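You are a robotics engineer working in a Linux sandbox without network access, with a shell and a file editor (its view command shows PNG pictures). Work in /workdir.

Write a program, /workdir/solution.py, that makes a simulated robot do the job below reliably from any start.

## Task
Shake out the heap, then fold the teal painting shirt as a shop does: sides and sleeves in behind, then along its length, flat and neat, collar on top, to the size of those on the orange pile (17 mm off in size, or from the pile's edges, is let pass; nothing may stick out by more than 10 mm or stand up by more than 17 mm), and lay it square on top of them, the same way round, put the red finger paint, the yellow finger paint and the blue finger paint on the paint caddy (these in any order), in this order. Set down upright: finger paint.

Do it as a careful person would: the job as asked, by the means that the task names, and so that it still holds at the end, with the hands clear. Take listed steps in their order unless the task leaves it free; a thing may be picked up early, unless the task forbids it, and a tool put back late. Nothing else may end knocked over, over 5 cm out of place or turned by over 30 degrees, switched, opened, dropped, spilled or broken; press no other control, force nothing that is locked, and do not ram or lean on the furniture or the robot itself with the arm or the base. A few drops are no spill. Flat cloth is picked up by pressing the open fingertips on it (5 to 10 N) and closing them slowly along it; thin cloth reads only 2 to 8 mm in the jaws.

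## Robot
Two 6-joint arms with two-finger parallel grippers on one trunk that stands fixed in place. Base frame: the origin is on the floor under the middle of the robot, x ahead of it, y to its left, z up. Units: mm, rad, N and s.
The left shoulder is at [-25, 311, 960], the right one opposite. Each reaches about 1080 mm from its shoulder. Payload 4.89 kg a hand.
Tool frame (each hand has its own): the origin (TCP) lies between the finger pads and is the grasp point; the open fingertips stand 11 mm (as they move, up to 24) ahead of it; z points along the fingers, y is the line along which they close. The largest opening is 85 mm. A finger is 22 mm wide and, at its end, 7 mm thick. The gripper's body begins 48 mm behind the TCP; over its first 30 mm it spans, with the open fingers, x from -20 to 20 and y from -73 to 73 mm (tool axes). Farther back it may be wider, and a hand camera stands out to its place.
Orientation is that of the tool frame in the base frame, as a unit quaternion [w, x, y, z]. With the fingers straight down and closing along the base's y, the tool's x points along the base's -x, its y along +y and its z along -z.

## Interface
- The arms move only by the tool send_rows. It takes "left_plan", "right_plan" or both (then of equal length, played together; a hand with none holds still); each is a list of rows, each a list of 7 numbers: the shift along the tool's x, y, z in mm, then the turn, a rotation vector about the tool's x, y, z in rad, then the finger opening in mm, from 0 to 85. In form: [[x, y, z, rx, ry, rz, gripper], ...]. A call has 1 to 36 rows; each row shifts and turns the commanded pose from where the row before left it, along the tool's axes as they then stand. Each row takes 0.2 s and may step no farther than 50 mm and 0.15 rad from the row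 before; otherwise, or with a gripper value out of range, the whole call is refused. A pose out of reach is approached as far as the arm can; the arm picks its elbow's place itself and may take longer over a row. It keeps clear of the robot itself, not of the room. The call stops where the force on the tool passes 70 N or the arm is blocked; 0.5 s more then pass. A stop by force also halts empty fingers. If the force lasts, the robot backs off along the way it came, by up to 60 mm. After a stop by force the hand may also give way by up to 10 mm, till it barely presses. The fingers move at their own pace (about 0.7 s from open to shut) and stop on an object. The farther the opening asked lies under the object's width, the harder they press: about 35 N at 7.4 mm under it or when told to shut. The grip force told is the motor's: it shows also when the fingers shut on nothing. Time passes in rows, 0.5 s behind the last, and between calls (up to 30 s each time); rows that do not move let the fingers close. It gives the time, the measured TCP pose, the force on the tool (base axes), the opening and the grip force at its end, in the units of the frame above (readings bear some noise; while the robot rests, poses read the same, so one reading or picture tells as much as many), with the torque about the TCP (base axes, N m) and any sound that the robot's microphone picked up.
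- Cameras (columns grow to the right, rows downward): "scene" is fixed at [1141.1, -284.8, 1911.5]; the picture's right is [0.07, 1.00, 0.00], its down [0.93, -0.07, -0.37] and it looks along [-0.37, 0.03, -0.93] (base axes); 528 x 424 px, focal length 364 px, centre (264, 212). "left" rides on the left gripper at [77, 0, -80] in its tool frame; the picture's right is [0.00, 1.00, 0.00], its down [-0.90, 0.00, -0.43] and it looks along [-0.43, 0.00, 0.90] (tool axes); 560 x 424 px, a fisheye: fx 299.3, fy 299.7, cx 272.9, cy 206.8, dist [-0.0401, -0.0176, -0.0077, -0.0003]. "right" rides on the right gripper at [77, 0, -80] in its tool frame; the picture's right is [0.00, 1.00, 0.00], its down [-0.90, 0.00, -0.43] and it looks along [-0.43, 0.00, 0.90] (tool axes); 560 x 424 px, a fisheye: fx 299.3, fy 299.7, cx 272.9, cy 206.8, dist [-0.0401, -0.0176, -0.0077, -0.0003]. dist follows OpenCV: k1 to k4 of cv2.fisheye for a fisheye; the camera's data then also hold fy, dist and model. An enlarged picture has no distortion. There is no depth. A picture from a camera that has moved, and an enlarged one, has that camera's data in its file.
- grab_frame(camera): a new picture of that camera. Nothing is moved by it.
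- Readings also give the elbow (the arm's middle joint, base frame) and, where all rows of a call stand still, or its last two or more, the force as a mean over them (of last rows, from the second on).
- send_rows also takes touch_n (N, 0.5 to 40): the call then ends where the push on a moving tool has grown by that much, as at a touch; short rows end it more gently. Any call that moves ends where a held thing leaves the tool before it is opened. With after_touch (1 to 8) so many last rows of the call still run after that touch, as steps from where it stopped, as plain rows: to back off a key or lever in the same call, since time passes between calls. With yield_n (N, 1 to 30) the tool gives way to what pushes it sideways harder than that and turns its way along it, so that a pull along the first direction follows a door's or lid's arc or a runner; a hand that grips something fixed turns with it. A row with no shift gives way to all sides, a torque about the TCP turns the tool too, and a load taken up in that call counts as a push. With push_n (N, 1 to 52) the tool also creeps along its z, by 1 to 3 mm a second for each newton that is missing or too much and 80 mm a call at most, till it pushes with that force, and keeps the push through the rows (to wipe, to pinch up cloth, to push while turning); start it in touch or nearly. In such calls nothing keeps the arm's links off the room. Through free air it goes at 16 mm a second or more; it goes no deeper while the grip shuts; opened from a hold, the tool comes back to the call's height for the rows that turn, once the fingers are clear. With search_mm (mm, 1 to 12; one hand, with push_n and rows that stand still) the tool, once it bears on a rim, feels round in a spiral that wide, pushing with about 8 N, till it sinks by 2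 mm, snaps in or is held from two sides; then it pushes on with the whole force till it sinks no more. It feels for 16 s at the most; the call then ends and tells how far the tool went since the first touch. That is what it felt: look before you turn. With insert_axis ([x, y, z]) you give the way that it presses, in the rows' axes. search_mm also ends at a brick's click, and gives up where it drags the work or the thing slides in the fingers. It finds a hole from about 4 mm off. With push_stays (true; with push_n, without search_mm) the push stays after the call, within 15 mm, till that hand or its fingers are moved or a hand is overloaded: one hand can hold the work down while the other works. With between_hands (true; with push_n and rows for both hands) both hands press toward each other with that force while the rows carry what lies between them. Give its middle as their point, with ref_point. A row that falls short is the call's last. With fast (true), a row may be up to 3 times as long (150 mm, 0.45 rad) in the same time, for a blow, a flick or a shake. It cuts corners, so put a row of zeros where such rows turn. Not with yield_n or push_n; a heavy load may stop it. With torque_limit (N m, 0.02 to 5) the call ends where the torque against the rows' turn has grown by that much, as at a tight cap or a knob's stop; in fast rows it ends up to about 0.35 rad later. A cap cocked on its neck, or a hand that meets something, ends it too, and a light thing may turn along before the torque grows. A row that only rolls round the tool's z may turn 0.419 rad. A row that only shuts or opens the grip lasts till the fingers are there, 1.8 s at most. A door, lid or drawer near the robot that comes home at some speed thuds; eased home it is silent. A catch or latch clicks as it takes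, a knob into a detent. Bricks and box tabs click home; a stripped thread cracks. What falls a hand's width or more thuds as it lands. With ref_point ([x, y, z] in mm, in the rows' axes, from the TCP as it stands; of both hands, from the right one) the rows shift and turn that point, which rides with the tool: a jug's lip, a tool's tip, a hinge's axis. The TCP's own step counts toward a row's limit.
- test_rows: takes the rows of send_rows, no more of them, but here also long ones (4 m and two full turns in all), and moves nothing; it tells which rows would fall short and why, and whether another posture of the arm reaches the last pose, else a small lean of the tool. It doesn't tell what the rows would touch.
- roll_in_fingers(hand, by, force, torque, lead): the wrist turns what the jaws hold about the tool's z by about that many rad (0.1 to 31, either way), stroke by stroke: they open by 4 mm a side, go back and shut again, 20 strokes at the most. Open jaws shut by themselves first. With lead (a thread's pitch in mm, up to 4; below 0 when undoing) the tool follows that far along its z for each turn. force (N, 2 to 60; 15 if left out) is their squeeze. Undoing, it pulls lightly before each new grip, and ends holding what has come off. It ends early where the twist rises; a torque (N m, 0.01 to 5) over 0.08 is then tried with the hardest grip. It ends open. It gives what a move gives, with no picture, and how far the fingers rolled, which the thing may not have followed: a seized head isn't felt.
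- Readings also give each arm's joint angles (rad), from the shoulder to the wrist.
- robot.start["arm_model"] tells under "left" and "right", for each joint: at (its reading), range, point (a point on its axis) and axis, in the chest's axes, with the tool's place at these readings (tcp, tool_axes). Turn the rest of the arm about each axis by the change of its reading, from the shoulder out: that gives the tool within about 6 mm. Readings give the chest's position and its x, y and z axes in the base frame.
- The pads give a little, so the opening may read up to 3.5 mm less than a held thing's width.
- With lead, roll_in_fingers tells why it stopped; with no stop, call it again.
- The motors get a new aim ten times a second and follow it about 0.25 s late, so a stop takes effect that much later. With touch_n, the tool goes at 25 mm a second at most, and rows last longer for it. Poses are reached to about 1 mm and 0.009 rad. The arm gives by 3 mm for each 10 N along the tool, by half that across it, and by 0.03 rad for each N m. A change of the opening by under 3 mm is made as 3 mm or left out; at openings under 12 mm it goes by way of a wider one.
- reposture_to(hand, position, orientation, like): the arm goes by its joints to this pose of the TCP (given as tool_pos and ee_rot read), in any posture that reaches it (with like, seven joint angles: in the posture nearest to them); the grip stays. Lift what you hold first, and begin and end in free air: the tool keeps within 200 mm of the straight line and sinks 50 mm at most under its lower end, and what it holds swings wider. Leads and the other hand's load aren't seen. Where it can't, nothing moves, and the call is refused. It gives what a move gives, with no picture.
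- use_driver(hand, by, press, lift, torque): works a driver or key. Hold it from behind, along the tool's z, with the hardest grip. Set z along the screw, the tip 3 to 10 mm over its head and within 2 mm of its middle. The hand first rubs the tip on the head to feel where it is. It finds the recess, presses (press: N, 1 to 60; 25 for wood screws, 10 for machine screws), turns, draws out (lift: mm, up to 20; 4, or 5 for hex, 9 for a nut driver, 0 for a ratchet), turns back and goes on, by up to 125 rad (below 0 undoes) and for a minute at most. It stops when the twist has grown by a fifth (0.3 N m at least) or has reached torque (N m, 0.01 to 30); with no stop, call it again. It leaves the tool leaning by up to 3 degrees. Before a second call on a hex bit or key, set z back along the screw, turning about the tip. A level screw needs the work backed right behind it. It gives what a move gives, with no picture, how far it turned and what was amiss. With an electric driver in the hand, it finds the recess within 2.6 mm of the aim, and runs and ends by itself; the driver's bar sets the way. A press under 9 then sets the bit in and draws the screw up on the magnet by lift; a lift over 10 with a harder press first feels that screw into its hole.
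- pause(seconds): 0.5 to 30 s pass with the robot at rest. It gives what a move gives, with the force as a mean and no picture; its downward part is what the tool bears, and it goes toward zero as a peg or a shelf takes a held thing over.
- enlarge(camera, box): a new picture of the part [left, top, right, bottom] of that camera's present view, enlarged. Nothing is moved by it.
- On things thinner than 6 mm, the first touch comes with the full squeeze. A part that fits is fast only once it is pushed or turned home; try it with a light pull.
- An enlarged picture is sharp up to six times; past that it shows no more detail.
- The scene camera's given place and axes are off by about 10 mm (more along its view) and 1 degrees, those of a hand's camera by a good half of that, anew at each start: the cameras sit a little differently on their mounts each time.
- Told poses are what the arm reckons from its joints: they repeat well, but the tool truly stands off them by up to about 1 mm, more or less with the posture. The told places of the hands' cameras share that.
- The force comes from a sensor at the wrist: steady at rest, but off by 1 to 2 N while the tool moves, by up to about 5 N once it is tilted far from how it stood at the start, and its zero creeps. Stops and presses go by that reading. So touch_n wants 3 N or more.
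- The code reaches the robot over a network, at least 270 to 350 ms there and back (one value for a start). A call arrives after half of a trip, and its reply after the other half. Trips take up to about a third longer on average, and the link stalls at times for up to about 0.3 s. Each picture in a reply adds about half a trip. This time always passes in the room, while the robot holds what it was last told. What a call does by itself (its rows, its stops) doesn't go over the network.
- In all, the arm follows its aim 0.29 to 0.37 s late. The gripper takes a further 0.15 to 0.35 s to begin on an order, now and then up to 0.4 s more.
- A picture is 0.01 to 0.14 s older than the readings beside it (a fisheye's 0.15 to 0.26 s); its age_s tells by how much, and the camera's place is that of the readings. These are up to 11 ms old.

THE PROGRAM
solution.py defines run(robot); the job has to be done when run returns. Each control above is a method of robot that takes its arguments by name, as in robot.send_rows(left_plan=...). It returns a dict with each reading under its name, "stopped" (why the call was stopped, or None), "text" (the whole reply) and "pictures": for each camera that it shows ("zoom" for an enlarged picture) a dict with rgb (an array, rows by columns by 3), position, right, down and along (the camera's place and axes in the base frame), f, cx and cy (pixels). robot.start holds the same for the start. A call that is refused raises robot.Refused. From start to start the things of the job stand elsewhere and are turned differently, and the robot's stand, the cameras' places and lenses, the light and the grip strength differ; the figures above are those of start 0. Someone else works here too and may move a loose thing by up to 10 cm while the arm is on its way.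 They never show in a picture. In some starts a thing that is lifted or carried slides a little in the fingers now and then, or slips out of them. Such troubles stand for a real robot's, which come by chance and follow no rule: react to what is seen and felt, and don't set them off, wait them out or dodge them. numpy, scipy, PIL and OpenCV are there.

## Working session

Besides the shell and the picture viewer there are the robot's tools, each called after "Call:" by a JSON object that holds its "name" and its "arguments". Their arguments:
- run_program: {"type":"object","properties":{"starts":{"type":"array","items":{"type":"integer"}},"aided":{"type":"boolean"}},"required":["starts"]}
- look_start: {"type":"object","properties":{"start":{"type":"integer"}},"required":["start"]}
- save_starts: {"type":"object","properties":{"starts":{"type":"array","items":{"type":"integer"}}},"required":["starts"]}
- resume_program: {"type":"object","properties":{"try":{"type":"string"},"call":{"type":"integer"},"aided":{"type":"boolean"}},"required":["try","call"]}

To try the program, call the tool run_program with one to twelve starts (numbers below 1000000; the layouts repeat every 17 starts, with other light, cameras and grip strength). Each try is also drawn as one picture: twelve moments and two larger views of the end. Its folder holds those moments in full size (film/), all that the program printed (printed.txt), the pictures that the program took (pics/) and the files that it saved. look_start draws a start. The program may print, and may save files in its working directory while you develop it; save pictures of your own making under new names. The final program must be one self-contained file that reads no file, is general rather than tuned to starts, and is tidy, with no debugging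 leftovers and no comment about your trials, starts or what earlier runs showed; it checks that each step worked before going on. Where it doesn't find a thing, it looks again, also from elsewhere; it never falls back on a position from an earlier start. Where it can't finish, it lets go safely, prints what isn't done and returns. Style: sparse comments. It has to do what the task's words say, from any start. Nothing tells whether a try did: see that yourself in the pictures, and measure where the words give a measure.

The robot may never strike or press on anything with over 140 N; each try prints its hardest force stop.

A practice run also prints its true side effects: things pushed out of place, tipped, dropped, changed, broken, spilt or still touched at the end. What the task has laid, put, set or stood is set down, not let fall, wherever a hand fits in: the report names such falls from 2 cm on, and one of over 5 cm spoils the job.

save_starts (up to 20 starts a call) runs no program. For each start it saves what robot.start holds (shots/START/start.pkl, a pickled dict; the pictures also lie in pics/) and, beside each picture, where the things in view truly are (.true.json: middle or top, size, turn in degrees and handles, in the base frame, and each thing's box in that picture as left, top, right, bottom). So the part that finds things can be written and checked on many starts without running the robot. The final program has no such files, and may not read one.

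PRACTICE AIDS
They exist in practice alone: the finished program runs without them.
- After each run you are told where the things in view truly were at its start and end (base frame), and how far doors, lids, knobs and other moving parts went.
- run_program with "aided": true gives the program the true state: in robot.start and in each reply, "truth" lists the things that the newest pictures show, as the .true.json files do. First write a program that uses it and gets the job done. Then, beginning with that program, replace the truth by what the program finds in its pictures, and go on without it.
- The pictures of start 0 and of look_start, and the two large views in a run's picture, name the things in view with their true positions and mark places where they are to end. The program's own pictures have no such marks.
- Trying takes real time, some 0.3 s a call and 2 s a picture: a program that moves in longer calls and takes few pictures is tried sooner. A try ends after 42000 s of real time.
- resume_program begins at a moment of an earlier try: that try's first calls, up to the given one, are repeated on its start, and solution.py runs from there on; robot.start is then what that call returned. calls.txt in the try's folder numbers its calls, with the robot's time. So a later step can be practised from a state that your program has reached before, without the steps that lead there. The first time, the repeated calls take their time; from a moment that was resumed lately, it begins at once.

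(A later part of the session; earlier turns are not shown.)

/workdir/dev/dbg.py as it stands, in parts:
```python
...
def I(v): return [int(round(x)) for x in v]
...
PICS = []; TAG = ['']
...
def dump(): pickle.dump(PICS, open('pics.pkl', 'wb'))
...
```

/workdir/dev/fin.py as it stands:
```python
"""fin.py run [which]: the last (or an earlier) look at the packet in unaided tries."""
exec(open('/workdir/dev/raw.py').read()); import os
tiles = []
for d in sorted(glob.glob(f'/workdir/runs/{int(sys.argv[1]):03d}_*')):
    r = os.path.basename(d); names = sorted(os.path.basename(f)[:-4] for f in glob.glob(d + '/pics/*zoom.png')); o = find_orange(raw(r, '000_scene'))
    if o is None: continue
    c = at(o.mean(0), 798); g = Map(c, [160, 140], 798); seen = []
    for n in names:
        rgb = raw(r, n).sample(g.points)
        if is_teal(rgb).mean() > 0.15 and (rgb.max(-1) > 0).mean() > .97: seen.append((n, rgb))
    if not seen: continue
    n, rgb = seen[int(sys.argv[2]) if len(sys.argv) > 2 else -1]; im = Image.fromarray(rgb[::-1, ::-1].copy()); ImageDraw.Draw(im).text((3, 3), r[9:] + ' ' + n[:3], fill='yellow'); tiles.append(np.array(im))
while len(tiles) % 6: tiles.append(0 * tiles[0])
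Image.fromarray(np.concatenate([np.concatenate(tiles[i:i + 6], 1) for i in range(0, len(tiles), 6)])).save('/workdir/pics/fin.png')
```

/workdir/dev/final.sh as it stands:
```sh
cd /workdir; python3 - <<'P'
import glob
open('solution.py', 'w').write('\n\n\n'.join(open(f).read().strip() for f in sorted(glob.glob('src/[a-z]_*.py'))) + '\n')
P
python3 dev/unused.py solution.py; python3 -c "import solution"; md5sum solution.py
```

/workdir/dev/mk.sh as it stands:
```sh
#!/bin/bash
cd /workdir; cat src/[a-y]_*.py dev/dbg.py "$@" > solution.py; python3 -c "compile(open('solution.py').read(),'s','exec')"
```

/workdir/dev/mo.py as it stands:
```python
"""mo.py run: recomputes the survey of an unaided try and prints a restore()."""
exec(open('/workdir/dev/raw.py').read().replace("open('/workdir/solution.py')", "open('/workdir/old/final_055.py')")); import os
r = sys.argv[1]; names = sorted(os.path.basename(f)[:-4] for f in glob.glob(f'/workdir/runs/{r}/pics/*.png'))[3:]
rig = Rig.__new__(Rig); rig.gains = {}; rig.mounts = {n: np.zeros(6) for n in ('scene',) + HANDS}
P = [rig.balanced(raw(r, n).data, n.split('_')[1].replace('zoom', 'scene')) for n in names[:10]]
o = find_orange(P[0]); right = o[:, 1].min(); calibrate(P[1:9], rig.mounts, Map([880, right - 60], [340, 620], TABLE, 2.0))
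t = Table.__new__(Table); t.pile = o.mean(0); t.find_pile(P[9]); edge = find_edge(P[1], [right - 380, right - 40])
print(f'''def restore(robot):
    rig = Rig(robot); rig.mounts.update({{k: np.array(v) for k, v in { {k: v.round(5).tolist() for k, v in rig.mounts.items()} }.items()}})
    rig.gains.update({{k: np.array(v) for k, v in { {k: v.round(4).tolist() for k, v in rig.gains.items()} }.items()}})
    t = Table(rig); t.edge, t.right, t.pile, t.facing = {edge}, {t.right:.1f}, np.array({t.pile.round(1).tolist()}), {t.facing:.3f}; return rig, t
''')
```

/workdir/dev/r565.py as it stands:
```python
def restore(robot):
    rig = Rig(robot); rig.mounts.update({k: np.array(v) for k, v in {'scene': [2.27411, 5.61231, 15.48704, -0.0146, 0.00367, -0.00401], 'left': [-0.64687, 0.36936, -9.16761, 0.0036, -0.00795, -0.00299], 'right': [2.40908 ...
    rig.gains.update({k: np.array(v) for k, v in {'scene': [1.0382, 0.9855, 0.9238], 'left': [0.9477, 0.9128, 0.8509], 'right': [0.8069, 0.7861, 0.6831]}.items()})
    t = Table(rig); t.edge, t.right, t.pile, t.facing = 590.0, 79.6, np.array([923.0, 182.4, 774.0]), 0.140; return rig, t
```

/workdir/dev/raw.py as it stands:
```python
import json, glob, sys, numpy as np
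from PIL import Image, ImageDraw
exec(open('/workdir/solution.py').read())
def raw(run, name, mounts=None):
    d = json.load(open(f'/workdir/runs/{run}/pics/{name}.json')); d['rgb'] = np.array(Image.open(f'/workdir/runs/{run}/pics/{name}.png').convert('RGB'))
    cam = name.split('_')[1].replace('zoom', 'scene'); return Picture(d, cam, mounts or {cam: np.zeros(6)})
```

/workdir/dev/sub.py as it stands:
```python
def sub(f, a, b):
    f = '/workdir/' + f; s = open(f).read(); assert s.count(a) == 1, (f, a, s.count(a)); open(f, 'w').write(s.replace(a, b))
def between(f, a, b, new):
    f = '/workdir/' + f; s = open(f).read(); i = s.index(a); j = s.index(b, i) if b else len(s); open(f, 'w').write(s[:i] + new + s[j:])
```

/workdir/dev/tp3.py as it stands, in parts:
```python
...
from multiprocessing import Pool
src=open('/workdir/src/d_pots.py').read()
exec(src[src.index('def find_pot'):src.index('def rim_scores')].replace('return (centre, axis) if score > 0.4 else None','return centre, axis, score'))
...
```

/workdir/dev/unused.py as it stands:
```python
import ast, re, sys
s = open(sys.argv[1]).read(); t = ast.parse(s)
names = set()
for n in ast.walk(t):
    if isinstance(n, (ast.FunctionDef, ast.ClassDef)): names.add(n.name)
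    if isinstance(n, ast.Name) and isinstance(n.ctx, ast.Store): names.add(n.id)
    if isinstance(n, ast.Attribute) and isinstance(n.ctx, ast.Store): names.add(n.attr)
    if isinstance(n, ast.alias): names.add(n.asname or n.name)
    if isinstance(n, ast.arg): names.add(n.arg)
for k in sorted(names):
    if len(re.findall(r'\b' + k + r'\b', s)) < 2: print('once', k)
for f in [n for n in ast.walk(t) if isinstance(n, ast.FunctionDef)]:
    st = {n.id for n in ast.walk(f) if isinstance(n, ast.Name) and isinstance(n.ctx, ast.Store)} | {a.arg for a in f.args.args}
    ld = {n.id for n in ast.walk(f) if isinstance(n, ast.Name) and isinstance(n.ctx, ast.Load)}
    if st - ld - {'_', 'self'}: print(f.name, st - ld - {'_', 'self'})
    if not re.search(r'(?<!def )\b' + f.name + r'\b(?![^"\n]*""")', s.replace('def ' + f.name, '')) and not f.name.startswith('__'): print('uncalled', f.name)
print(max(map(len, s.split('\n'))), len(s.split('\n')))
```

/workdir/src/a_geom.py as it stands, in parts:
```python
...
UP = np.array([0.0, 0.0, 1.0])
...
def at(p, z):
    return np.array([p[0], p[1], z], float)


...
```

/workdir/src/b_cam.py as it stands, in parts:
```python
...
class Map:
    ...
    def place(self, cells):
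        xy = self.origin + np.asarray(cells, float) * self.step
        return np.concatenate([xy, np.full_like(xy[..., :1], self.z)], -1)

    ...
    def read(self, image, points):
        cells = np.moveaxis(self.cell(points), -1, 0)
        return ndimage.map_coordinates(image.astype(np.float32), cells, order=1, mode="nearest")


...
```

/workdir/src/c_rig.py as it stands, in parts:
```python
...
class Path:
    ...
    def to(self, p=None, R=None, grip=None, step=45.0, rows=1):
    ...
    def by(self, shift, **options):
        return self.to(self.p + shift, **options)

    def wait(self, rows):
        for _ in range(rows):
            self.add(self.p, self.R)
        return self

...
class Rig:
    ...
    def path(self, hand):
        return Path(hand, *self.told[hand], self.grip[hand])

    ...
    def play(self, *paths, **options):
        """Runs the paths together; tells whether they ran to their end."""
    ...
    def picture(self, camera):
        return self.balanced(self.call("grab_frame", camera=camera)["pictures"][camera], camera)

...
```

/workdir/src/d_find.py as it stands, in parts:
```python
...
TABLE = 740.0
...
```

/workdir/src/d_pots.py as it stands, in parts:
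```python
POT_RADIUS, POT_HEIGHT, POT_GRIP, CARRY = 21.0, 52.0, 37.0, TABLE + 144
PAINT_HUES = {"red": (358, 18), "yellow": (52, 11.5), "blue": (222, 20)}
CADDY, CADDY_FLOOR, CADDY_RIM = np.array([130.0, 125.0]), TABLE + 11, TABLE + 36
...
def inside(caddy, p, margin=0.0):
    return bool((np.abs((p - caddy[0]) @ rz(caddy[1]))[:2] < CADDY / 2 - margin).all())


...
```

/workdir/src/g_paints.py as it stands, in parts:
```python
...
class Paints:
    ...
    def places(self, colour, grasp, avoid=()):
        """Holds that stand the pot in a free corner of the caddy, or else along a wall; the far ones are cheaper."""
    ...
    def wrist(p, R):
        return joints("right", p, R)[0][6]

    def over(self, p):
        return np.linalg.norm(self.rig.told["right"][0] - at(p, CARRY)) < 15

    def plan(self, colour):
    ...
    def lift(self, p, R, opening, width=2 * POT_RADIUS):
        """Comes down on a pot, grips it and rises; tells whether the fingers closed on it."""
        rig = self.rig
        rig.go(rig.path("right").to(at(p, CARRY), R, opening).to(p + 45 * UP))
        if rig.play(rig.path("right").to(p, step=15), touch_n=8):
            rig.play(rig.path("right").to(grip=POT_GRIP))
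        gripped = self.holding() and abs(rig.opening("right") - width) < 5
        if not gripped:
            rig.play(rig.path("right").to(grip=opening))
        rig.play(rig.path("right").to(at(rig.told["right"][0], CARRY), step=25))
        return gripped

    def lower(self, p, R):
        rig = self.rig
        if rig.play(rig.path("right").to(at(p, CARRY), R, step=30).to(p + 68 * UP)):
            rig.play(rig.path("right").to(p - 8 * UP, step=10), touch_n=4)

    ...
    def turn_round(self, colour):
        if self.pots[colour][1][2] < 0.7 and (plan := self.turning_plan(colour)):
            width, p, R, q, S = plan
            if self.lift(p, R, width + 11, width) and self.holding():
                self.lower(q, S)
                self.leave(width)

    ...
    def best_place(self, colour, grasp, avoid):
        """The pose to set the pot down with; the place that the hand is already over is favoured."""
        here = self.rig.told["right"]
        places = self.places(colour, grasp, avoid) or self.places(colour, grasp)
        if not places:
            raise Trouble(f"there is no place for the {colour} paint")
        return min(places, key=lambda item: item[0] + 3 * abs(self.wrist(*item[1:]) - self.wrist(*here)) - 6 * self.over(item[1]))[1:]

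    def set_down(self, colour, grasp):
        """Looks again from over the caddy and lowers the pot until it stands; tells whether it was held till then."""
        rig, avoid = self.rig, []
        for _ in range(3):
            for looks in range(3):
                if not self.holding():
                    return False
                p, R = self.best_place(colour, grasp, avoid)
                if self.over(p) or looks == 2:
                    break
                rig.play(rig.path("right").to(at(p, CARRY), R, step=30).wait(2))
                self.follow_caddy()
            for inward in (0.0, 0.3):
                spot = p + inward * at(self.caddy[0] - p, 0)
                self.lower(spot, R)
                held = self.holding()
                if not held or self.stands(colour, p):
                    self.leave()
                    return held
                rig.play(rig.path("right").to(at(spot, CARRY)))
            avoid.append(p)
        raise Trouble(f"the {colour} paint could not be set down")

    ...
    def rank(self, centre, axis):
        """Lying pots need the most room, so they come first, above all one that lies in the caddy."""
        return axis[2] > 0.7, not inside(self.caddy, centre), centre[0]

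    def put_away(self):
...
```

```bash
cd /workdir; tail -58 runs/057_start581/calls.txt | tr '\n' ';'; echo; ls runs/057_start581/pics/*.png | tail -26 | xargs -n1 basename | tr '\n' ' '; echo; cat dev/x8.py; cat runs/056*/printed.txt; ls runs/056*; cat dev/dbg.py
```

```text
71 201.3 s send_rows;72 201.6 s enlarge;73 208.5 s send_rows;74 208.8 s grab_frame;75 211.7 s send_rows;76 214.4 s send_rows;77 216.1 s send_rows;78 217.8 s send_rows;79 221.1 s send_rows;80 221.4 s grab_frame;81 221.9 s enlarge;82 224.3 s send_rows;83 228.3 s send_rows;84 229.6 s send_rows;85 231.4 s send_rows;86 235.9 s send_rows;87 236.2 s enlarge;88 242.1 s send_rows;89 242.4 s grab_frame;90 245.2 s send_rows;91 247.9 s send_rows;92 249.6 s send_rows;93 251.3 s send_rows;94 253.5 s send_rows;95 253.8 s grab_frame;96 254.3 s enlarge;97 258.2 s send_rows;98 258.6 s enlarge;99 264.4 s send_rows;100 264.7 s grab_frame;101 267.1 s send_rows;102 269.8 s send_rows;103 271.5 s send_rows;104 273.3 s send_rows;105 275.0 s send_rows;106 275.3 s grab_frame;107 275.8 s enlarge;108 278.4 s send_rows;109 282.4 s send_rows;110 283.8 s send_rows;111 285.7 s send_rows;112 288.4 s send_rows;113 288.7 s enlarge;114 294.2 s send_rows;115 294.5 s grab_frame;116 298.0 s send_rows;117 300.8 s send_rows;118 302.7 s send_rows;119 305.2 s send_rows;120 308.3 s send_rows;121 308.6 s grab_frame;122 309.1 s enlarge;123 311.6 s send_rows;124 315.5 s send_rows;125 316.9 s send_rows;126 318.8 s send_rows;127 322.3 s send_rows;128 322.6 s enlarge;
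037_right.png 039_right.png 048_scene.png 051_zoom.png 062_zoom.png 077_zoom.png 078_zoom.png 088_zoom.png 094_zoom.png 096_zoom.png 098_right.png 105_right.png 106_zoom.png 113_zoom.png 116_right.png 123_right.png 124_zoom.png 126_zoom.png 129_right.png 135_right.png 136_zoom.png 143_zoom.png 146_right.png 152_right.png 153_zoom.png 160_zoom.png 
def run(robot):
    print(robot.start['text'][:900]); rig, t = restore(robot); rig.grip['right'] = POT_GRIP; TAG[0] = 'start'
    pots = lambda: [(q['centre'], q.get('tilt')) for q in PICS[-1]['truth'] if 'finger' in q['name']]
    try:
        rig.picture('right'); print(pots(), 'tcp', rig.told['right'][0], 'z', rig.told['right'][1][:, 2].round(2))
        P = Paints(rig, t); P.caddy = np.array([933, -715, 776.]), rad(94); P.view = t.look(P.caddy[0], 200)[0]
        P.pots = dict(blue=(np.array([963, -742, 777.]), UP), red=(np.array([779, -731, 772.]), UP), yellow=(np.array([807, -811, 772.]), UP))
        R = rig.told['right'][1]; tilt = np.arccos(-R[2, 2] * .99999)
        print(P.set_down('red', (rad(round(np.degrees(tilt), -1)), 0 if R[2, 0] * aim(0, 0.3)[2, 0] > 0 else np.pi, 0.0))); rig.picture('right'); print(pots())
    finally: dump()
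time: 259.6
left_tool_pos: [541.9, -75.2, 958.0]
left_ee_rot: [-0.002, 0.501, 0.866, 0.002]
left_force: [-1.1, -0.2, 1.3]
left_wrist_torque: [0.01, -0.16, -0.01]
left_opening: 20.0
left_grip_force: 0.0
left_joint angles: [0.606, 0.515, 0.0, 1.393, 1.902, 1.574, -0.443]
left_elbow: [228.0, 295.0, 1329.9]
right_tool_pos: [777.9, -732.6, 882.9]
right_ee_rot: [0.099, 0.808, -0.563, 0.144]
right_force: [-0.4, -1.4, -1.9]
right_wrist_torque: [0.12, -0.05, 0.02]
right_opening: 41.6
right_grip_force: 17.5
right_joint angles: [-0.513, 0.719, 0.0, 1.379, 2.37, 1.794, -2.468]
right_elbow: [307.0, -551.1, 1280.0]
right joints allow a turn about the tool's z of: [5.411, -0.524]
chest position: [0.2, 0.2, 959.9]
chest axes: [[1.0, 0.0, 0.0], [0.0, 1.0, 0.0], [0.0, 0.0, 1.0]]
[([778.0, -731.0, 859.0], 0), ([807.0, -811.0, 772.0], 0), ([963.0, -742.0, 777.0], 0)] tcp [ 777.9 -732.6  882.9] z [ 0.12 -0.32 -0.94]
False
[([911.0, -698.0, 777.0], 0), ([807.0, -811.0, 772.0], 0), ([963.0, -742.0, 777.0], 0)]
calls.txt
film
film.png
log.txt
pics
pics.pkl
printed.txt
solution.py
import time, pickle
def log(*a):
    with open('log.txt', 'a') as f: print(*a, file=f)
def I(v): return [int(round(x)) for x in v]
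def shirt_of(reply):
    for t in reply.get('truth', []):
        if 'teal' in t['name']: return t
PICS = []; TAG = ['']
_call = Rig.call
def _logged(s, name, **k):
    t = time.time(); o = _call(s, name, **k); l = s.reading; s.n = getattr(s, 'n', 0) + 1
    T = shirt_of(o); extra = ''
    if T:
        if T['own_corners'] != getattr(s, 'truth', {}).get('own_corners'): extra = ' T' + ''.join(str(I(c)) for c in T['own_corners'] + [T['neck']]).replace(' ', '') + f" {T['lies_open']} {T['top_z']:.0f}"
        s.truth = T
    for cam, d in (o.get('pictures') or {}).items():
        PICS.append(dict(tag=TAG[0], n=s.n, cam='scene' if cam == 'zoom' else cam, zoom=cam == 'zoom', data=d, truth=o.get('truth'), mounts=s.mounts, told=dict(s.told), edge=getattr(s, 'edge', None)))
    if name not in ('grab_frame', 'enlarge') or extra:
        log(f"{s.n} {name[:4]} r{time.time()-t:.0f} t={o.get('time')} {(o.get('stopped') or '')[:70]}" + ''.join(
        f"|{h[0]}{I(l[h+'_tool_pos'])}F{I(l[h+'_force'])}o{l[h+'_opening']}g{l.get(h+'_grip_force', 0):.0f}".replace(' ', '') for h in HANDS if h + '_plan' in k or k.get('hand') == h) + extra)
    return o
Rig.call = _logged
_play = Rig.play
def _checked(rig, *paths, **k):
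    n = max(len(p.rows) for p in paths); P = {h: [rig.told[h]] * n for h in HANDS}
    for p in paths:
        P[p.hand] = [r[:2] for r in p.wait(n - len(p.rows)).rows]
        m, i = min((spare(p.hand, r[0], r[1]), i) for i, r in enumerate(p.rows)); q, left = joints(p.hand, *p.rows[i][:2])
        if m < 1: log('   SPARE', TAG[0], p.hand, i, '/', len(p.rows), round(m), I(p.rows[i][0]), q.round(2), round(left))
        if getattr(rig, 'edge_x', None):
            def room(r):
                b = bones(p.hand, r[0], r[1])[1][:31]; return np.hypot(np.maximum(0, rig.edge_x - b[:, 0]), np.maximum(0, b[:, 2] - TABLE)).min()
            m, i = min((room(r), i) for i, r in enumerate(p.rows))
            if m < 78: log('   SPARE table', TAG[0], p.hand, round(m), i, '/', len(p.rows))
    g, i = min((elbow_room(a, b), i) for i, (a, b) in enumerate(zip(P['left'], P['right'])))
    if g < 0: log('   SPARE gap', TAG[0], round(g), i, '/', n, I(P['left'][i][0]), I(P['right'][i][0]))
    if TAG[0] in ('fold_onto_pile', 'fold_sides') and n > 20:
        for p in paths:
            steps = np.linalg.norm(np.diff([p.start] + [r[0] for r in p.rows], axis=0), axis=1)
            if rig.grip[p.hand] == 0 and p.grip > 0 and steps[:14].max() > 49: log('   SPARE split', TAG[0], p.hand, steps[:14].round())
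    ok = _play(rig, *paths, **k)
    if not ok and not rig.reading['stopped']:
        log('   SHORT', TAG[0], [I(p.p) for p in paths])
        for p in paths:
            a, A = rig.told[p.hand]; log('     q', rig.reading[p.hand + '_joint angles'], 'want', joints(p.hand, p.p, p.R)[0].round(2), 'left', turn_of(A.T @ p.R).round(2))
            try: log('     ', rig.robot.test_rows(**{p.hand + '_plan': [[float(v) for v in (*(A.T @ (p.p - a)), *turn_of(A.T @ p.R), p.grip)]]})['text'][:400].replace('\n', ' '))
            except Exception as e: log('     ', str(e)[:100])
    return ok
Rig.play = _checked
def traced(cls, *names):
    for name in names:
        def f(self, *a, _f=getattr(cls, name), _n=name, **k):
            old = TAG[0]; TAG[0] = _n; log('==', _n)
            try: r = _f(self, *a, **k)
            finally: TAG[0] = old
            if r is not None: log('  ->', _n, *([np.round(x, 1).tolist() if isinstance(x, (np.ndarray, float)) else x for x in r] if isinstance(r, (tuple, list)) else [r]))
            return r
        setattr(cls, name, f)
_cv = Table.clear_view
def _clear(t, paths=None): t.rig.edge_x = t.edge; return _cv(t, paths)
Table.clear_view = _clear
_hover = Hands.hover
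def _hov(self, spots, z, opening):
    log('  spots', *[(h, I(P), 'az', round(np.degrees(azimuth(R[:, 1])) - 90), 'tilt', round(np.degrees(np.arccos(-R[2, 2] * .99999)))) for h, (P, R) in spots.items()]); return _hover(self, spots, z, opening)
Hands.hover = _hov
def dump(): pickle.dump(PICS, open('pics.pkl', 'wb'))
HEAPS = {0: [737, 237], 1: [866, 495], 2: [747, 443], 3: [861, 192], 4: [735, 435], 5: [789, 138], 6: [748, 143], 7: [791, 491], 8: [802, 238], 9: [815, 247], 10: [850, 389], 11: [817, 239], 12: [799, 245], 13: [854, 490], 14: [787, 341], 15: [824, 398], 16: [788, 496]}
def layout_of(robot):
    T = shirt_of(robot.start)
    return min(HEAPS, key=lambda k: np.hypot(*np.subtract(HEAPS[k], T['centre'][:2]))) if T else globals().get('LAYOUT', 0)
def side_view(s):
    rig = s.rig; h = 'right'; best = None
    for az in (90, 80, 70, 60, 50):
        R = aim(s.table.facing + rad(az), rad(78), rad(90)); p = viewing(s.table.pile + 35 * UP, R, 250, (-0.3, 0, 0.954))
        if spare(h, p, R) > 5 and spare(h, p + 120 * UP, R) > 5 and s.hands.headroom(p, R) > 0: break
    else: return
    s.go(rig.path(h).to(p + 120 * UP, R, 85).to(p).wait(2)); rig.picture(h)
def stereo(s, tag, c, h='left', d=230):
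    old = TAG[0]; TAG[0] = tag; rig = s.rig; az = outward(h, c)
    for off, tilt in ((0, 25), (0, 5), (35, 28), (-35, 28)):
        R = aim(az + rad(off), rad(tilt)); p = viewing(c, R, d, (-0.2, 0, 0.98))
        if spare(h, p, R) > 3: s.go(rig.path(h).to(p, R, 85).wait(2)); rig.picture(h)
    TAG[0] = old
```

```bash
cd /workdir && python3 dev/fin.py 057; tail -58 runs/055_start564/calls.txt | tr '\n' ';'
```

```text
72 206.0 s send_rows;73 206.3 s enlarge;74 214.3 s send_rows;75 214.6 s grab_frame;76 217.6 s send_rows;77 220.4 s send_rows;78 222.9 s send_rows;79 224.7 s send_rows;80 227.9 s send_rows;81 228.2 s grab_frame;82 228.7 s enlarge;83 231.4 s send_rows;84 235.3 s send_rows;85 236.9 s send_rows;86 238.9 s send_rows;87 243.6 s send_rows;88 243.9 s enlarge;89 249.8 s send_rows;90 250.1 s grab_frame;91 253.1 s send_rows;92 255.8 s send_rows;93 257.8 s send_rows;94 259.6 s send_rows;95 262.1 s send_rows;96 262.5 s grab_frame;97 262.9 s enlarge;98 267.0 s send_rows;99 267.4 s enlarge;100 273.4 s send_rows;101 273.7 s grab_frame;102 276.3 s send_rows;103 279.1 s send_rows;104 280.9 s send_rows;105 282.7 s send_rows;106 284.5 s send_rows;107 284.8 s grab_frame;108 285.3 s enlarge;109 288.0 s send_rows;110 292.0 s send_rows;111 293.6 s send_rows;112 295.6 s send_rows;113 298.5 s send_rows;114 298.8 s enlarge;115 305.4 s send_rows;116 305.8 s grab_frame;117 308.5 s send_rows;118 311.3 s send_rows;119 313.1 s send_rows;120 314.9 s send_rows;121 317.3 s send_rows;122 317.6 s grab_frame;123 318.1 s enlarge;124 320.8 s send_rows;125 324.7 s send_rows;126 326.3 s send_rows;127 328.3 s send_rows;128 331.5 s send_rows;129 331.8 s enlarge;
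```

```bash
cd /workdir && python3 - <<'E'
from PIL import Image
r='runs/057_start581/pics/'
ims=[Image.open(r+n+'.png').convert('RGB') for n in ('113_zoom','116_right','123_right','124_zoom','126_zoom','135_right')]
W=Image.new('RGB',(3*560,2*424))
for i,m in enumerate(ims):
    m.thumbnail((560,424)); W.paste(m,((i%3)*560,(i//3)*424))
W.save('pics/d581.png')
E
cat runs/056_start564/log.txt; grep -l . runs/*/printed.txt | sed 's/.*runs.\(...\)_start\([0-9]*\).*/\1 \2/' | awk '$2%17==3' | tr '\n' ';'
```

```text
1 grab r1 t=None  T[953,-59,802][981,-118,791][958,-64,809][932,-149,802][1006,-114,787] 0.26 821
== set_down
4 send r2 t=263.5 stopped in row 8 (right hand): the held thing left the tool; the comma|r[958,-683,884]F[0,-1,0]o36.8g0
== follow_caddy
  -> set_down False
020 105;024 139;034 275;035 292;038 360;041 377;043 530;044 275;052 530;055 564;056 564;057 581;
```

View /workdir/pics/d581.png

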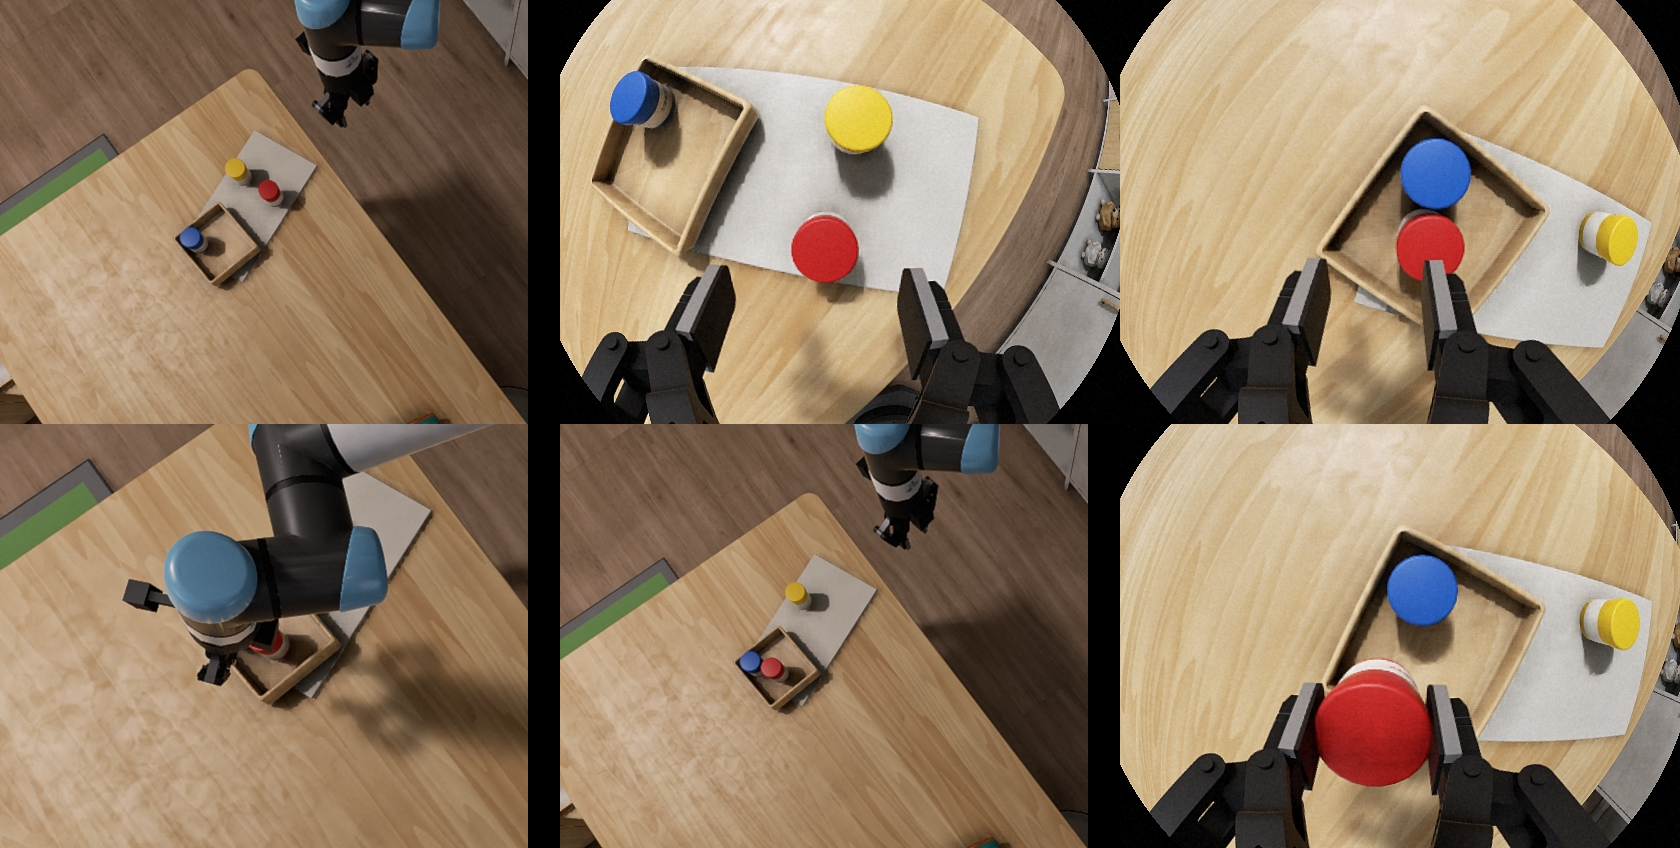

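```bash
cd /workdir && python3 dev/mo.py 057_start581 > dev/r581.py; cat > dev/x9.py <<'E'

G, DEEP, STEP = 0.0, 0.0, 30
def run(robot):
    rig, t = restore(robot); TAG[0] = 'start'
    def state(tag):
        rig.picture('right'); r = rig.reading
        print(tag, [(q['centre'], q.get('tilt')) for q in PICS[-1]['truth'] if 'finger' in q['name']][:1], 'tcp', I(r['right_tool_pos']), r['right_opening'], r['right_grip_force'], (r.get('stopped') or '')[:200])
    try:
        if DEEP: rig.play(rig.path('right').by(-DEEP * UP, step=8))
        rig.play(rig.path('right').to(grip=G)); state('gripped')
        rig.play(rig.path('right').to(at(rig.told['right'][0], CARRY - DEEP), step=25)); state('lifted')
        rig.play(rig.path('right').to([958, -683, CARRY - DEEP], step=STEP).wait(2)); state('carried')
        rig.play(rig.path('right').to([950, -688, 770], step=10), touch_n=4); state('down')
        rig.play(rig.path('right').to(grip=50)); rig.play(rig.path('right').by(80 * UP, step=18))
    finally: dump()
E
dev/mk.sh dev/r581.py dev/x9.py
```

```text
(no output)
```

Call:
{"name": "resume_program", "arguments": {"try": "057_start581", "call": 91, "aided": true}}

```text
start 581: the program ran to its end; ended at 264 s after 11 calls; force stops 0; side effects: paint tub red was dropped, not set down; finger paint was let fall 8 cm into its place; picture: runs/058_start581/film.png
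truly, at the start (base frame, mm): teal painting shirt middle [861.0, 192.0, 772.0], its own corners (two of the hem, then the upper outer ends) [[777.0, 173.0, 742.0], [853.0, 195.0, 741.0], [914.0, 95.0, 741.0], [801.0, 263.0, 741.0]], the middle of its top edge [952.0, 168.0, 742.0], 20% lying open; finger paint middle [779.0, -731.0, 772.0], turned -67.0 degrees; paint caddy middle [933.0, -715.0, 761.0], turned 94.0 degrees; finger paint middle [807.0, -811.0, 772.0], turned -67.0 degrees; finger paint middle [726.0, -816.0, 772.0], turned 31.0 degrees
truly, at the end (base frame, mm): teal painting shirt middle [895.0, -94.0, 797.0], its own corners (two of the hem, then the upper outer ends) [[993.0, -43.0, 801.0], [985.0, -131.0, 789.0], [946.0, -82.0, 804.0], [934.0, -145.0, 799.0]], the middle of its top edge [999.0, -109.0, 783.0], 26% lying open; finger paint middle [964.0, -688.0, 777.0], turned -86.0 degrees; paint caddy middle [933.0, -715.0, 761.0], turned 94.0 degrees; finger paint middle [807.0, -811.0, 772.0], turned -67.0 degrees; finger paint middle [964.0, -741.0, 777.0], turned -14.0 degrees; paint board middle [833.0, -754.0, 743.0], turned -67.0 degrees; folded painting shirt middle [897.0, -95.0, 771.0], turned -98.0 degrees; folded painting shirt middle [907.0, -111.0, 750.0], turned -101.0 degrees
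gripped [([779.0, -732.0, 772.0], 0)] tcp [779, -731, 798] 41.0 29.3 
lifted [([779.0, -731.0, 858.0], 0)] tcp [779, -730, 884] 41.0 29.6 
carried [([964.0, -687.0, 777.0], 0)] tcp [958, -682, 884] 2.5 2.1 stopped in row 8 (right hand): the held thing left the tool; the commanded pose is now the measured one
down [([964.0, -687.0, 777.0], 0)] tcp [954, -686, 828] 0.0 22.0 stopped in row 7 (right hand): the force on the tool changed by as much as was asked; the commanded pose now lies on the row's line, as far along as the tool got
```

```bash
cd /workdir; bash dev/final.sh >/dev/null; python3 dev/fin.py 057; cat dev/fin.py
```

```text
"""fin.py run [which]: the last (or an earlier) look at the packet in unaided tries."""
exec(open('/workdir/dev/raw.py').read()); import os
tiles = []
for d in sorted(glob.glob(f'/workdir/runs/{int(sys.argv[1]):03d}_*')):
    r = os.path.basename(d); names = sorted(os.path.basename(f)[:-4] for f in glob.glob(d + '/pics/*zoom.png')); o = find_orange(raw(r, '000_scene'))
    if o is None: continue
    c = at(o.mean(0), 798); g = Map(c, [160, 140], 798); seen = []
    for n in names:
        rgb = raw(r, n).sample(g.points)
        if is_teal(rgb).mean() > 0.15 and (rgb.max(-1) > 0).mean() > .97: seen.append((n, rgb))
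    if not seen: continue
    n, rgb = seen[int(sys.argv[2]) if len(sys.argv) > 2 else -1]; im = Image.fromarray(rgb[::-1, ::-1].copy()); ImageDraw.Draw(im).text((3, 3), r[9:] + ' ' + n[:3], fill='yellow'); tiles.append(np.array(im))
while len(tiles) % 6: tiles.append(0 * tiles[0])
Image.fromarray(np.concatenate([np.concatenate(tiles[i:i + 6], 1) for i in range(0, len(tiles), 6)])).save('/workdir/pics/fin.png')
```

View /workdir/pics/fin.png

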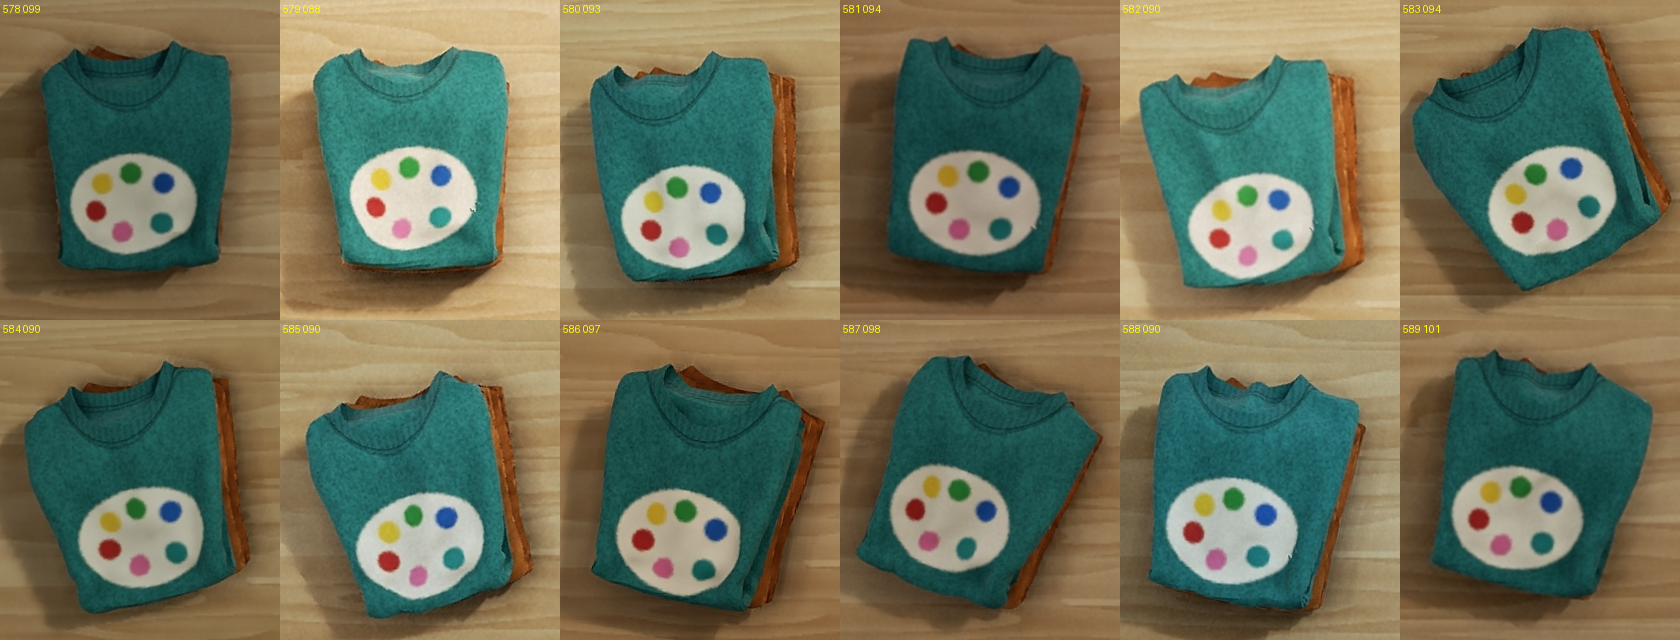

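```bash
cd /workdir && cat dev/dry.py | head -120; ls runs | cut -c1-3 | uniq -c | tail -18 | tr '\n' ' '; cat dev/r524.py | tail -12; cat runs/043_start524/calls.txt | sed -n '66,76p'
```

```text
"""Dry run of solution.py against a fake robot that follows the rows, with made-up shirt masks."""
import sys, pickle, json, os, numpy as np
from scipy.spatial.transform import Rotation as Ro
src = open('/workdir/solution.py').read()
class Fake:
    class Refused(Exception): pass
    def __init__(f, s):
        f.start = pickle.load(open(f'/workdir/shots/{s}/start.pkl', 'rb')); f.st = dict(f.start); f.t = 0; f.st.pop('pictures')
        f.things = json.load(open(f'/workdir/shots/{s}/pics/000_scene.true.json'))['things']; f.st['stopped'] = None
    def send_rows(f, fast=False, touch_n=None, **k):
        for h in ('left', 'right'):
            if h + '_plan' not in k: continue
            w, x, y, z = f.st[h + '_ee_rot']; R = Ro.from_quat([x, y, z, w]); p = np.array(f.st[h + '_tool_pos']); rows = k[h + '_plan']; assert len(rows) <= 36
            for i, r in enumerate(rows):
                if np.linalg.norm(r[:3]) > 50 * (3 if fast else 1) or np.linalg.norm(r[3:6]) > .15 * (3 if fast else 1): print('TOO LONG', h, i, np.round(r, 2), 't', f.t)
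                p = p + R.apply(r[:3]); R = R * Ro.from_rotvec(r[3:6])
            x, y, z, w = R.as_quat(); f.st[h + '_ee_rot'] = [w, x, y, z]; f.st[h + '_tool_pos'] = list(p); f.st[h + '_opening'] = 41 if rows[-1][6] == 37 else max(5.4, rows[-1][6]); f.st[h + '_force'] = [0, 0, 9 * (p[2] < 770)]; f.st[h + '_grip_force'] = 25
        f.t += .2 * len(rows) + 1.2; f.st['time'] = round(f.t, 1); return dict(f.st)
    def grab_frame(f, camera): return dict(f.st, pictures={camera: f.start['pictures'][camera]})
    def enlarge(f, camera, box): return dict(f.st, pictures={'zoom': f.start['pictures'][camera]})
    def pause(f, seconds): return dict(f.st)
os.makedirs('/tmp/dry', exist_ok=True); os.chdir('/tmp/dry')
for s in (range(17) if sys.argv[1] == 'all' else map(int, sys.argv[1].split(','))):
    open('log.txt', 'w').close(); g = {}; exec(src, g); F = Fake(s); g['F'] = F; g['LAYOUT'] = s; exec(open('/workdir/dev/hook.py').read(), g); g['run'](F)
    print('#', s, 't', round(F.t), ''.join('\n' + l[:170].rstrip() for l in open('log.txt') if len(sys.argv) > 2 or any(w in l for w in ('SPARE', 'SHORT', 'TROUBLE', 'GRASP', 'ahead'))))
     12 041      12 042      12 043       8 044       1 045       1 046       1 047       1 048       1 049       1 050       1 051      12 052      12 053      12 054      12 055       1 056      12 057       1 058 def run(robot):
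    log(robot.start['text']); log([(t['name'], t['centre'], t.get('tilt')) for t in robot.start.get('truth', [])])
    rig = Rig(robot); rig.grip['right'] = POT_GRIP; rig.mounts.update({k: np.array(v) for k, v in {'scene': [-1.92026, 4.50745, -12.57942, 0.0079, -0.01679, 0.00589], 'left': [1.31544, 0.28353, -1.79706, 0.00107, 0.00589, -0.00393], 'right': [4.26304, 1.38277, 9.02352, -0.00172, -0.007, -0.00225]}.items()})
    t = Table(rig); t.edge, t.right = 592, -54; TAG[0] = 'start'; rig.picture('right')
    log([(q['name'], q['centre'], q.get('tilt')) for q in PICS[-1]['truth']])
    try:
        P = Paints(rig, t); log('holding', P.holding())
        P.caddy = np.array([927, -622, 776.]), rad(75); P.view = t.look(P.caddy[0], 200)[0]
        P.pots = dict(yellow=(np.array([960, -602, 777.]), UP), red=(np.array([757, -604, 772.]), UP))
        P.set_down('red', (rad(20), 0 if rig.told['right'][1][2, 0] * aim(0, 0.3)[2, 0] > 0 else np.pi, 0.0)); P.put_away(); print('all in')
    except Trouble as e: log('TROUBLE', e); print(e); TAG[0] = 'trouble'; rig.picture('scene')
    finally: dump()
66 196.5 s send_rows
67 196.9 s enlarge
68 199.1 s send_rows
69 199.5 s enlarge
70 206.1 s send_rows
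71 206.4 s grab_frame
72 209.7 s send_rows
73 212.4 s send_rows
74 215.2 s send_rows
75 217.0 s send_rows
76 219.4 s send_rows
```

```bash
cd /workdir && python3 - <<'E'
exec(open('/workdir/dev/sub.py').read())
def rep(f,a,b):
    s=open(f).read(); assert s.count(a)==1,(a,s.count(a)); open(f,'w').write(s.replace(a,b))
rep('src/d_pots.py','POT_RADIUS, POT_HEIGHT, POT_GRIP, CARRY = 21.0, 52.0, 37.0, TABLE + 144\n','POT_RADIUS, POT_HEIGHT, POT_GRIP = 21.0, 52.0, 37.0\nCARRY, LOW_CARRY = TABLE + 144, TABLE + 107\n')
f='src/g_paints.py'
rep(f,'''        return np.linalg.norm(self.rig.told["right"][0] - at(p, CARRY)) < 15
''','''        return np.linalg.norm((self.rig.told["right"][0] - p)[:2]) < 15

    def way_free(self, colour, p):
        """Whether the held pot is upright and passes the other two on its way to a place."""
        way = np.linspace(self.rig.told["right"][0], p, 40)
        gaps = [np.linalg.norm((way - centre)[:, :2], axis=1).min() for name, (centre, _) in self.pots.items() if name != colour]
        return len(gaps) == 2 and min(gaps) > 50 and all(axis[2] > 0.7 for _, axis in self.pots.values())

    def carry(self, colour, p, R):
        """Where the way is free, a pot goes just clear of the caddy's rim, so that it cannot fall far."""
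        path = self.rig.path("right")
        if not self.way_free(colour, p):
            path.to(at(path.p, CARRY), step=25).wait(1)
        return path.to(at(p, path.p[2]), R, step=30)
''')
rep(f,'''        rig.play(rig.path("right").to(at(rig.told["right"][0], CARRY), step=25))
        return gripped

    def lower(self, p, R):
        rig = self.rig
        if rig.play(rig.path("right").to(at(p, CARRY), R, step=30).to(p + 68 * UP)):
''','''        rig.play(rig.path("right").to(at(rig.told["right"][0], LOW_CARRY if gripped else CARRY), step=25))
        return gripped

    def lower(self, colour, p, R):
        rig = self.rig
        if rig.play(self.carry(colour, p, R)):
''')
rep(f,'self.lower(q, S)','self.lower(colour, q, S)')
rep(f,'self.lower(spot, R)','self.lower(colour, spot, R)')
rep(f,'''                rig.play(rig.path("right").to(at(p, CARRY), R, step=30).wait(2))
''','''                rig.play(self.carry(colour, p, R).wait(2))
''')
rep(f,'''        return min(places, key=lambda item: item[0] + 3 * abs(self.wrist(*item[1:]) - self.wrist(*here)) - 6 * self.over(item[1]))[1:]
''','''        costs = [cost + 3 * abs(self.wrist(p, R) - self.wrist(*here)) - 6 * self.over(p) - 15 * self.way_free(colour, p) for cost, p, R in places]
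        return places[np.argmin(costs)][1:]
''')
rep(f,'''the place that the hand is already over is favoured''','''a free way and the place that the hand is already over are favoured''')
rep(f,'''        """Lying pots need the most room, so they come first, above all one that lies in the caddy."""
        return axis[2] > 0.7, not inside(self.caddy, centre), centre[0]
''','''        """Lying pots need the most room, so they come first; then those that stand in the others' way to the caddy."""
        return axis[2] > 0.7, np.linalg.norm(centre - self.caddy[0])
''')
E
cat dev/hook.py | tail -40; cat dev/e15.py | head -40
```

```text
calibrate = lambda *a: None
dump = lambda: None
_fe = find_edge
find_edge = lambda p, y: 591 if _fe(p, y) < 615 else 641
_fp = footprint
footprint = lambda pics, grid: _fp(pics[:1], grid)
_az = rad([-135, -90, -45, 15][LAYOUT % 4])
hanging_ends = lambda *a: np.array([HOOK + [8, 0, -480] + 65 * heading(_az), HOOK + [8, 0, -500] - 40 * heading(_az)])
Shirt.check_on_pile = lambda s: None
def _fake(sh, least):
    s = sh.table
    grid = Map([s.edge + 190, s.right - 170], [260, 350], 744); x, y = grid.points[..., 0] - s.edge, grid.points[..., 1]
    if TAG[0] == 'turn_over': yc = max(s.right - 185, -375); m = (x > 35) & (x < 330) & (abs(y - yc) < 165)
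    elif TAG[0] == 'fold_sides': yc = max(s.right - 180, -330 + 0.9 * (s.edge - 590)); m = (x > 35 + 0.6 * abs(abs(y - yc) - 55)) & (x < 335) & (abs(y - yc) < 162)
    else: top = LEFTY[0] + 46; m = (x > 12) & (x < 179) & (y < top) & (y > top - 435)
    return m, grid
Shirt.look = _fake
_rel = Hands.release; LEFTY = [0]
def _r(s, paths, *a): LEFTY[0] = paths[0].p[1] + 20 * paths[0].R[1, 2]; _rel(s, paths, *a)
Hands.release = _r
_P = dict(zip(PAINT_HUES, [(np.array(t['centre']), UP if t['tilt'] < 45 else heading(np.pi)) for t in F.things if t['name'] == 'finger paint']))
_C = [(at(t['centre'], 776), rad(t['yaw'])) for t in F.things if 'caddy' in t['name']][0]
find_pot = lambda p, c, *a: _P[c]
find_caddy = lambda *a: _C
_sd = Paints.set_down
def _set(s, c, g):
    _sd(s, c, g); _P[c] = at(s.rig.told['right'][0], 780), UP; log('GRASP', c, np.degrees(g[:2]).round()); return True
Paints.set_down = _set

_rg = Hands.rigid
def _rigid(h, az):
    st, pose = _rg(h, az); log('GRASP tilts', [round(np.degrees(np.arccos(-R[2, 2] * .9999))) for p, R in h.rig.told.values()]); return st, pose
Hands.rigid = _rigid
_n = [0]
def _onp(s):
    s.skew = 3; _n[0] += 1; log('GRASP far', round(s.table.reach_left())) if _n[0] == 1 else 0
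    return np.array([[65, 94.5], [65, -94.5]]) + [0, -14 * (_n[0] == 1)]
Shirt.on_pile = _onp
STEPS = 'hang_by_cuff take_free_cuff shake_and_spread turn_over fold_sides fold_onto_pile shake_out'.split()
traced(Table, 'survey'); traced(Shirt, *STEPS, 'find_free_cuff'); traced(Paints, 'pick', 'set_down', 'follow_caddy')
_ps = Paints.survey
def _s(self):
    TAG[0] = 'psurvey'; _ps(self); log('pots', {c: (I(p), round(np.degrees(np.arccos(min(1, a[2]))))) for c, (p, a) in self.pots.items()}, 'caddy', I(self.caddy[0]), round(np.degrees(self.caddy[1])))
Paints.survey = _s
_hold = Hands.check_hold
def _ch(self, hands=HANDS):
    if TAG[0] in STEPS[3:6] and self.rig.told['left'][0][2] > 950: self.rig.picture('scene')
    _hold(self, hands)
Hands.check_hold = _ch
_carry = Hands.carry
def _c(h, keys, calm=1, pose=None):
    if TAG[0] == 'fold_onto_pile' and calm == 1 and len(keys) > 2: log('  ahead', round((keys[2][:3] - h.table.pile) @ heading(h.table.facing)), 'pitch', keys[1][5])
    paths = _carry(h, keys, calm, pose)
    if 0: log('  GRASP raised', [round(r[0][2] + 20 * r[1][2, 2] - q[0][2] - 20 * q[1][2, 2]) for r, q in zip(paths[0].rows, paths[1].rows)][-18::3])
    return paths
Hands.carry = _c
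PAINT = range(17)
def variant(s, k): pass
def run(robot):
    rig = Rig(robot); t = Table(rig); s = Shirt(rig, t)
    try:
        variant(s, layout_of(robot)); t.survey(); log('edge', t.edge, 'right', round(t.right), 'pile', I(t.pile), round(np.degrees(t.facing), 1))
        for name in [STEPS[6]] + STEPS[3:6]: getattr(s, name)()
        s.check_on_pile(); TAG[0] = 'end'; t.look(t.pile, 200); stereo(s, 'packet3d', t.pile + 30 * UP)
    except Trouble as e:
        log('TROUBLE', e); TAG[0] = 'trouble'; rig.picture('scene'); dump(); return
    try:
        if layout_of(robot) in PAINT: Paints(rig, t).put_away()
    except Trouble as e: log('TROUBLE', e); TAG[0] = 'trouble'; rig.picture('scene')
    finally: dump()
```

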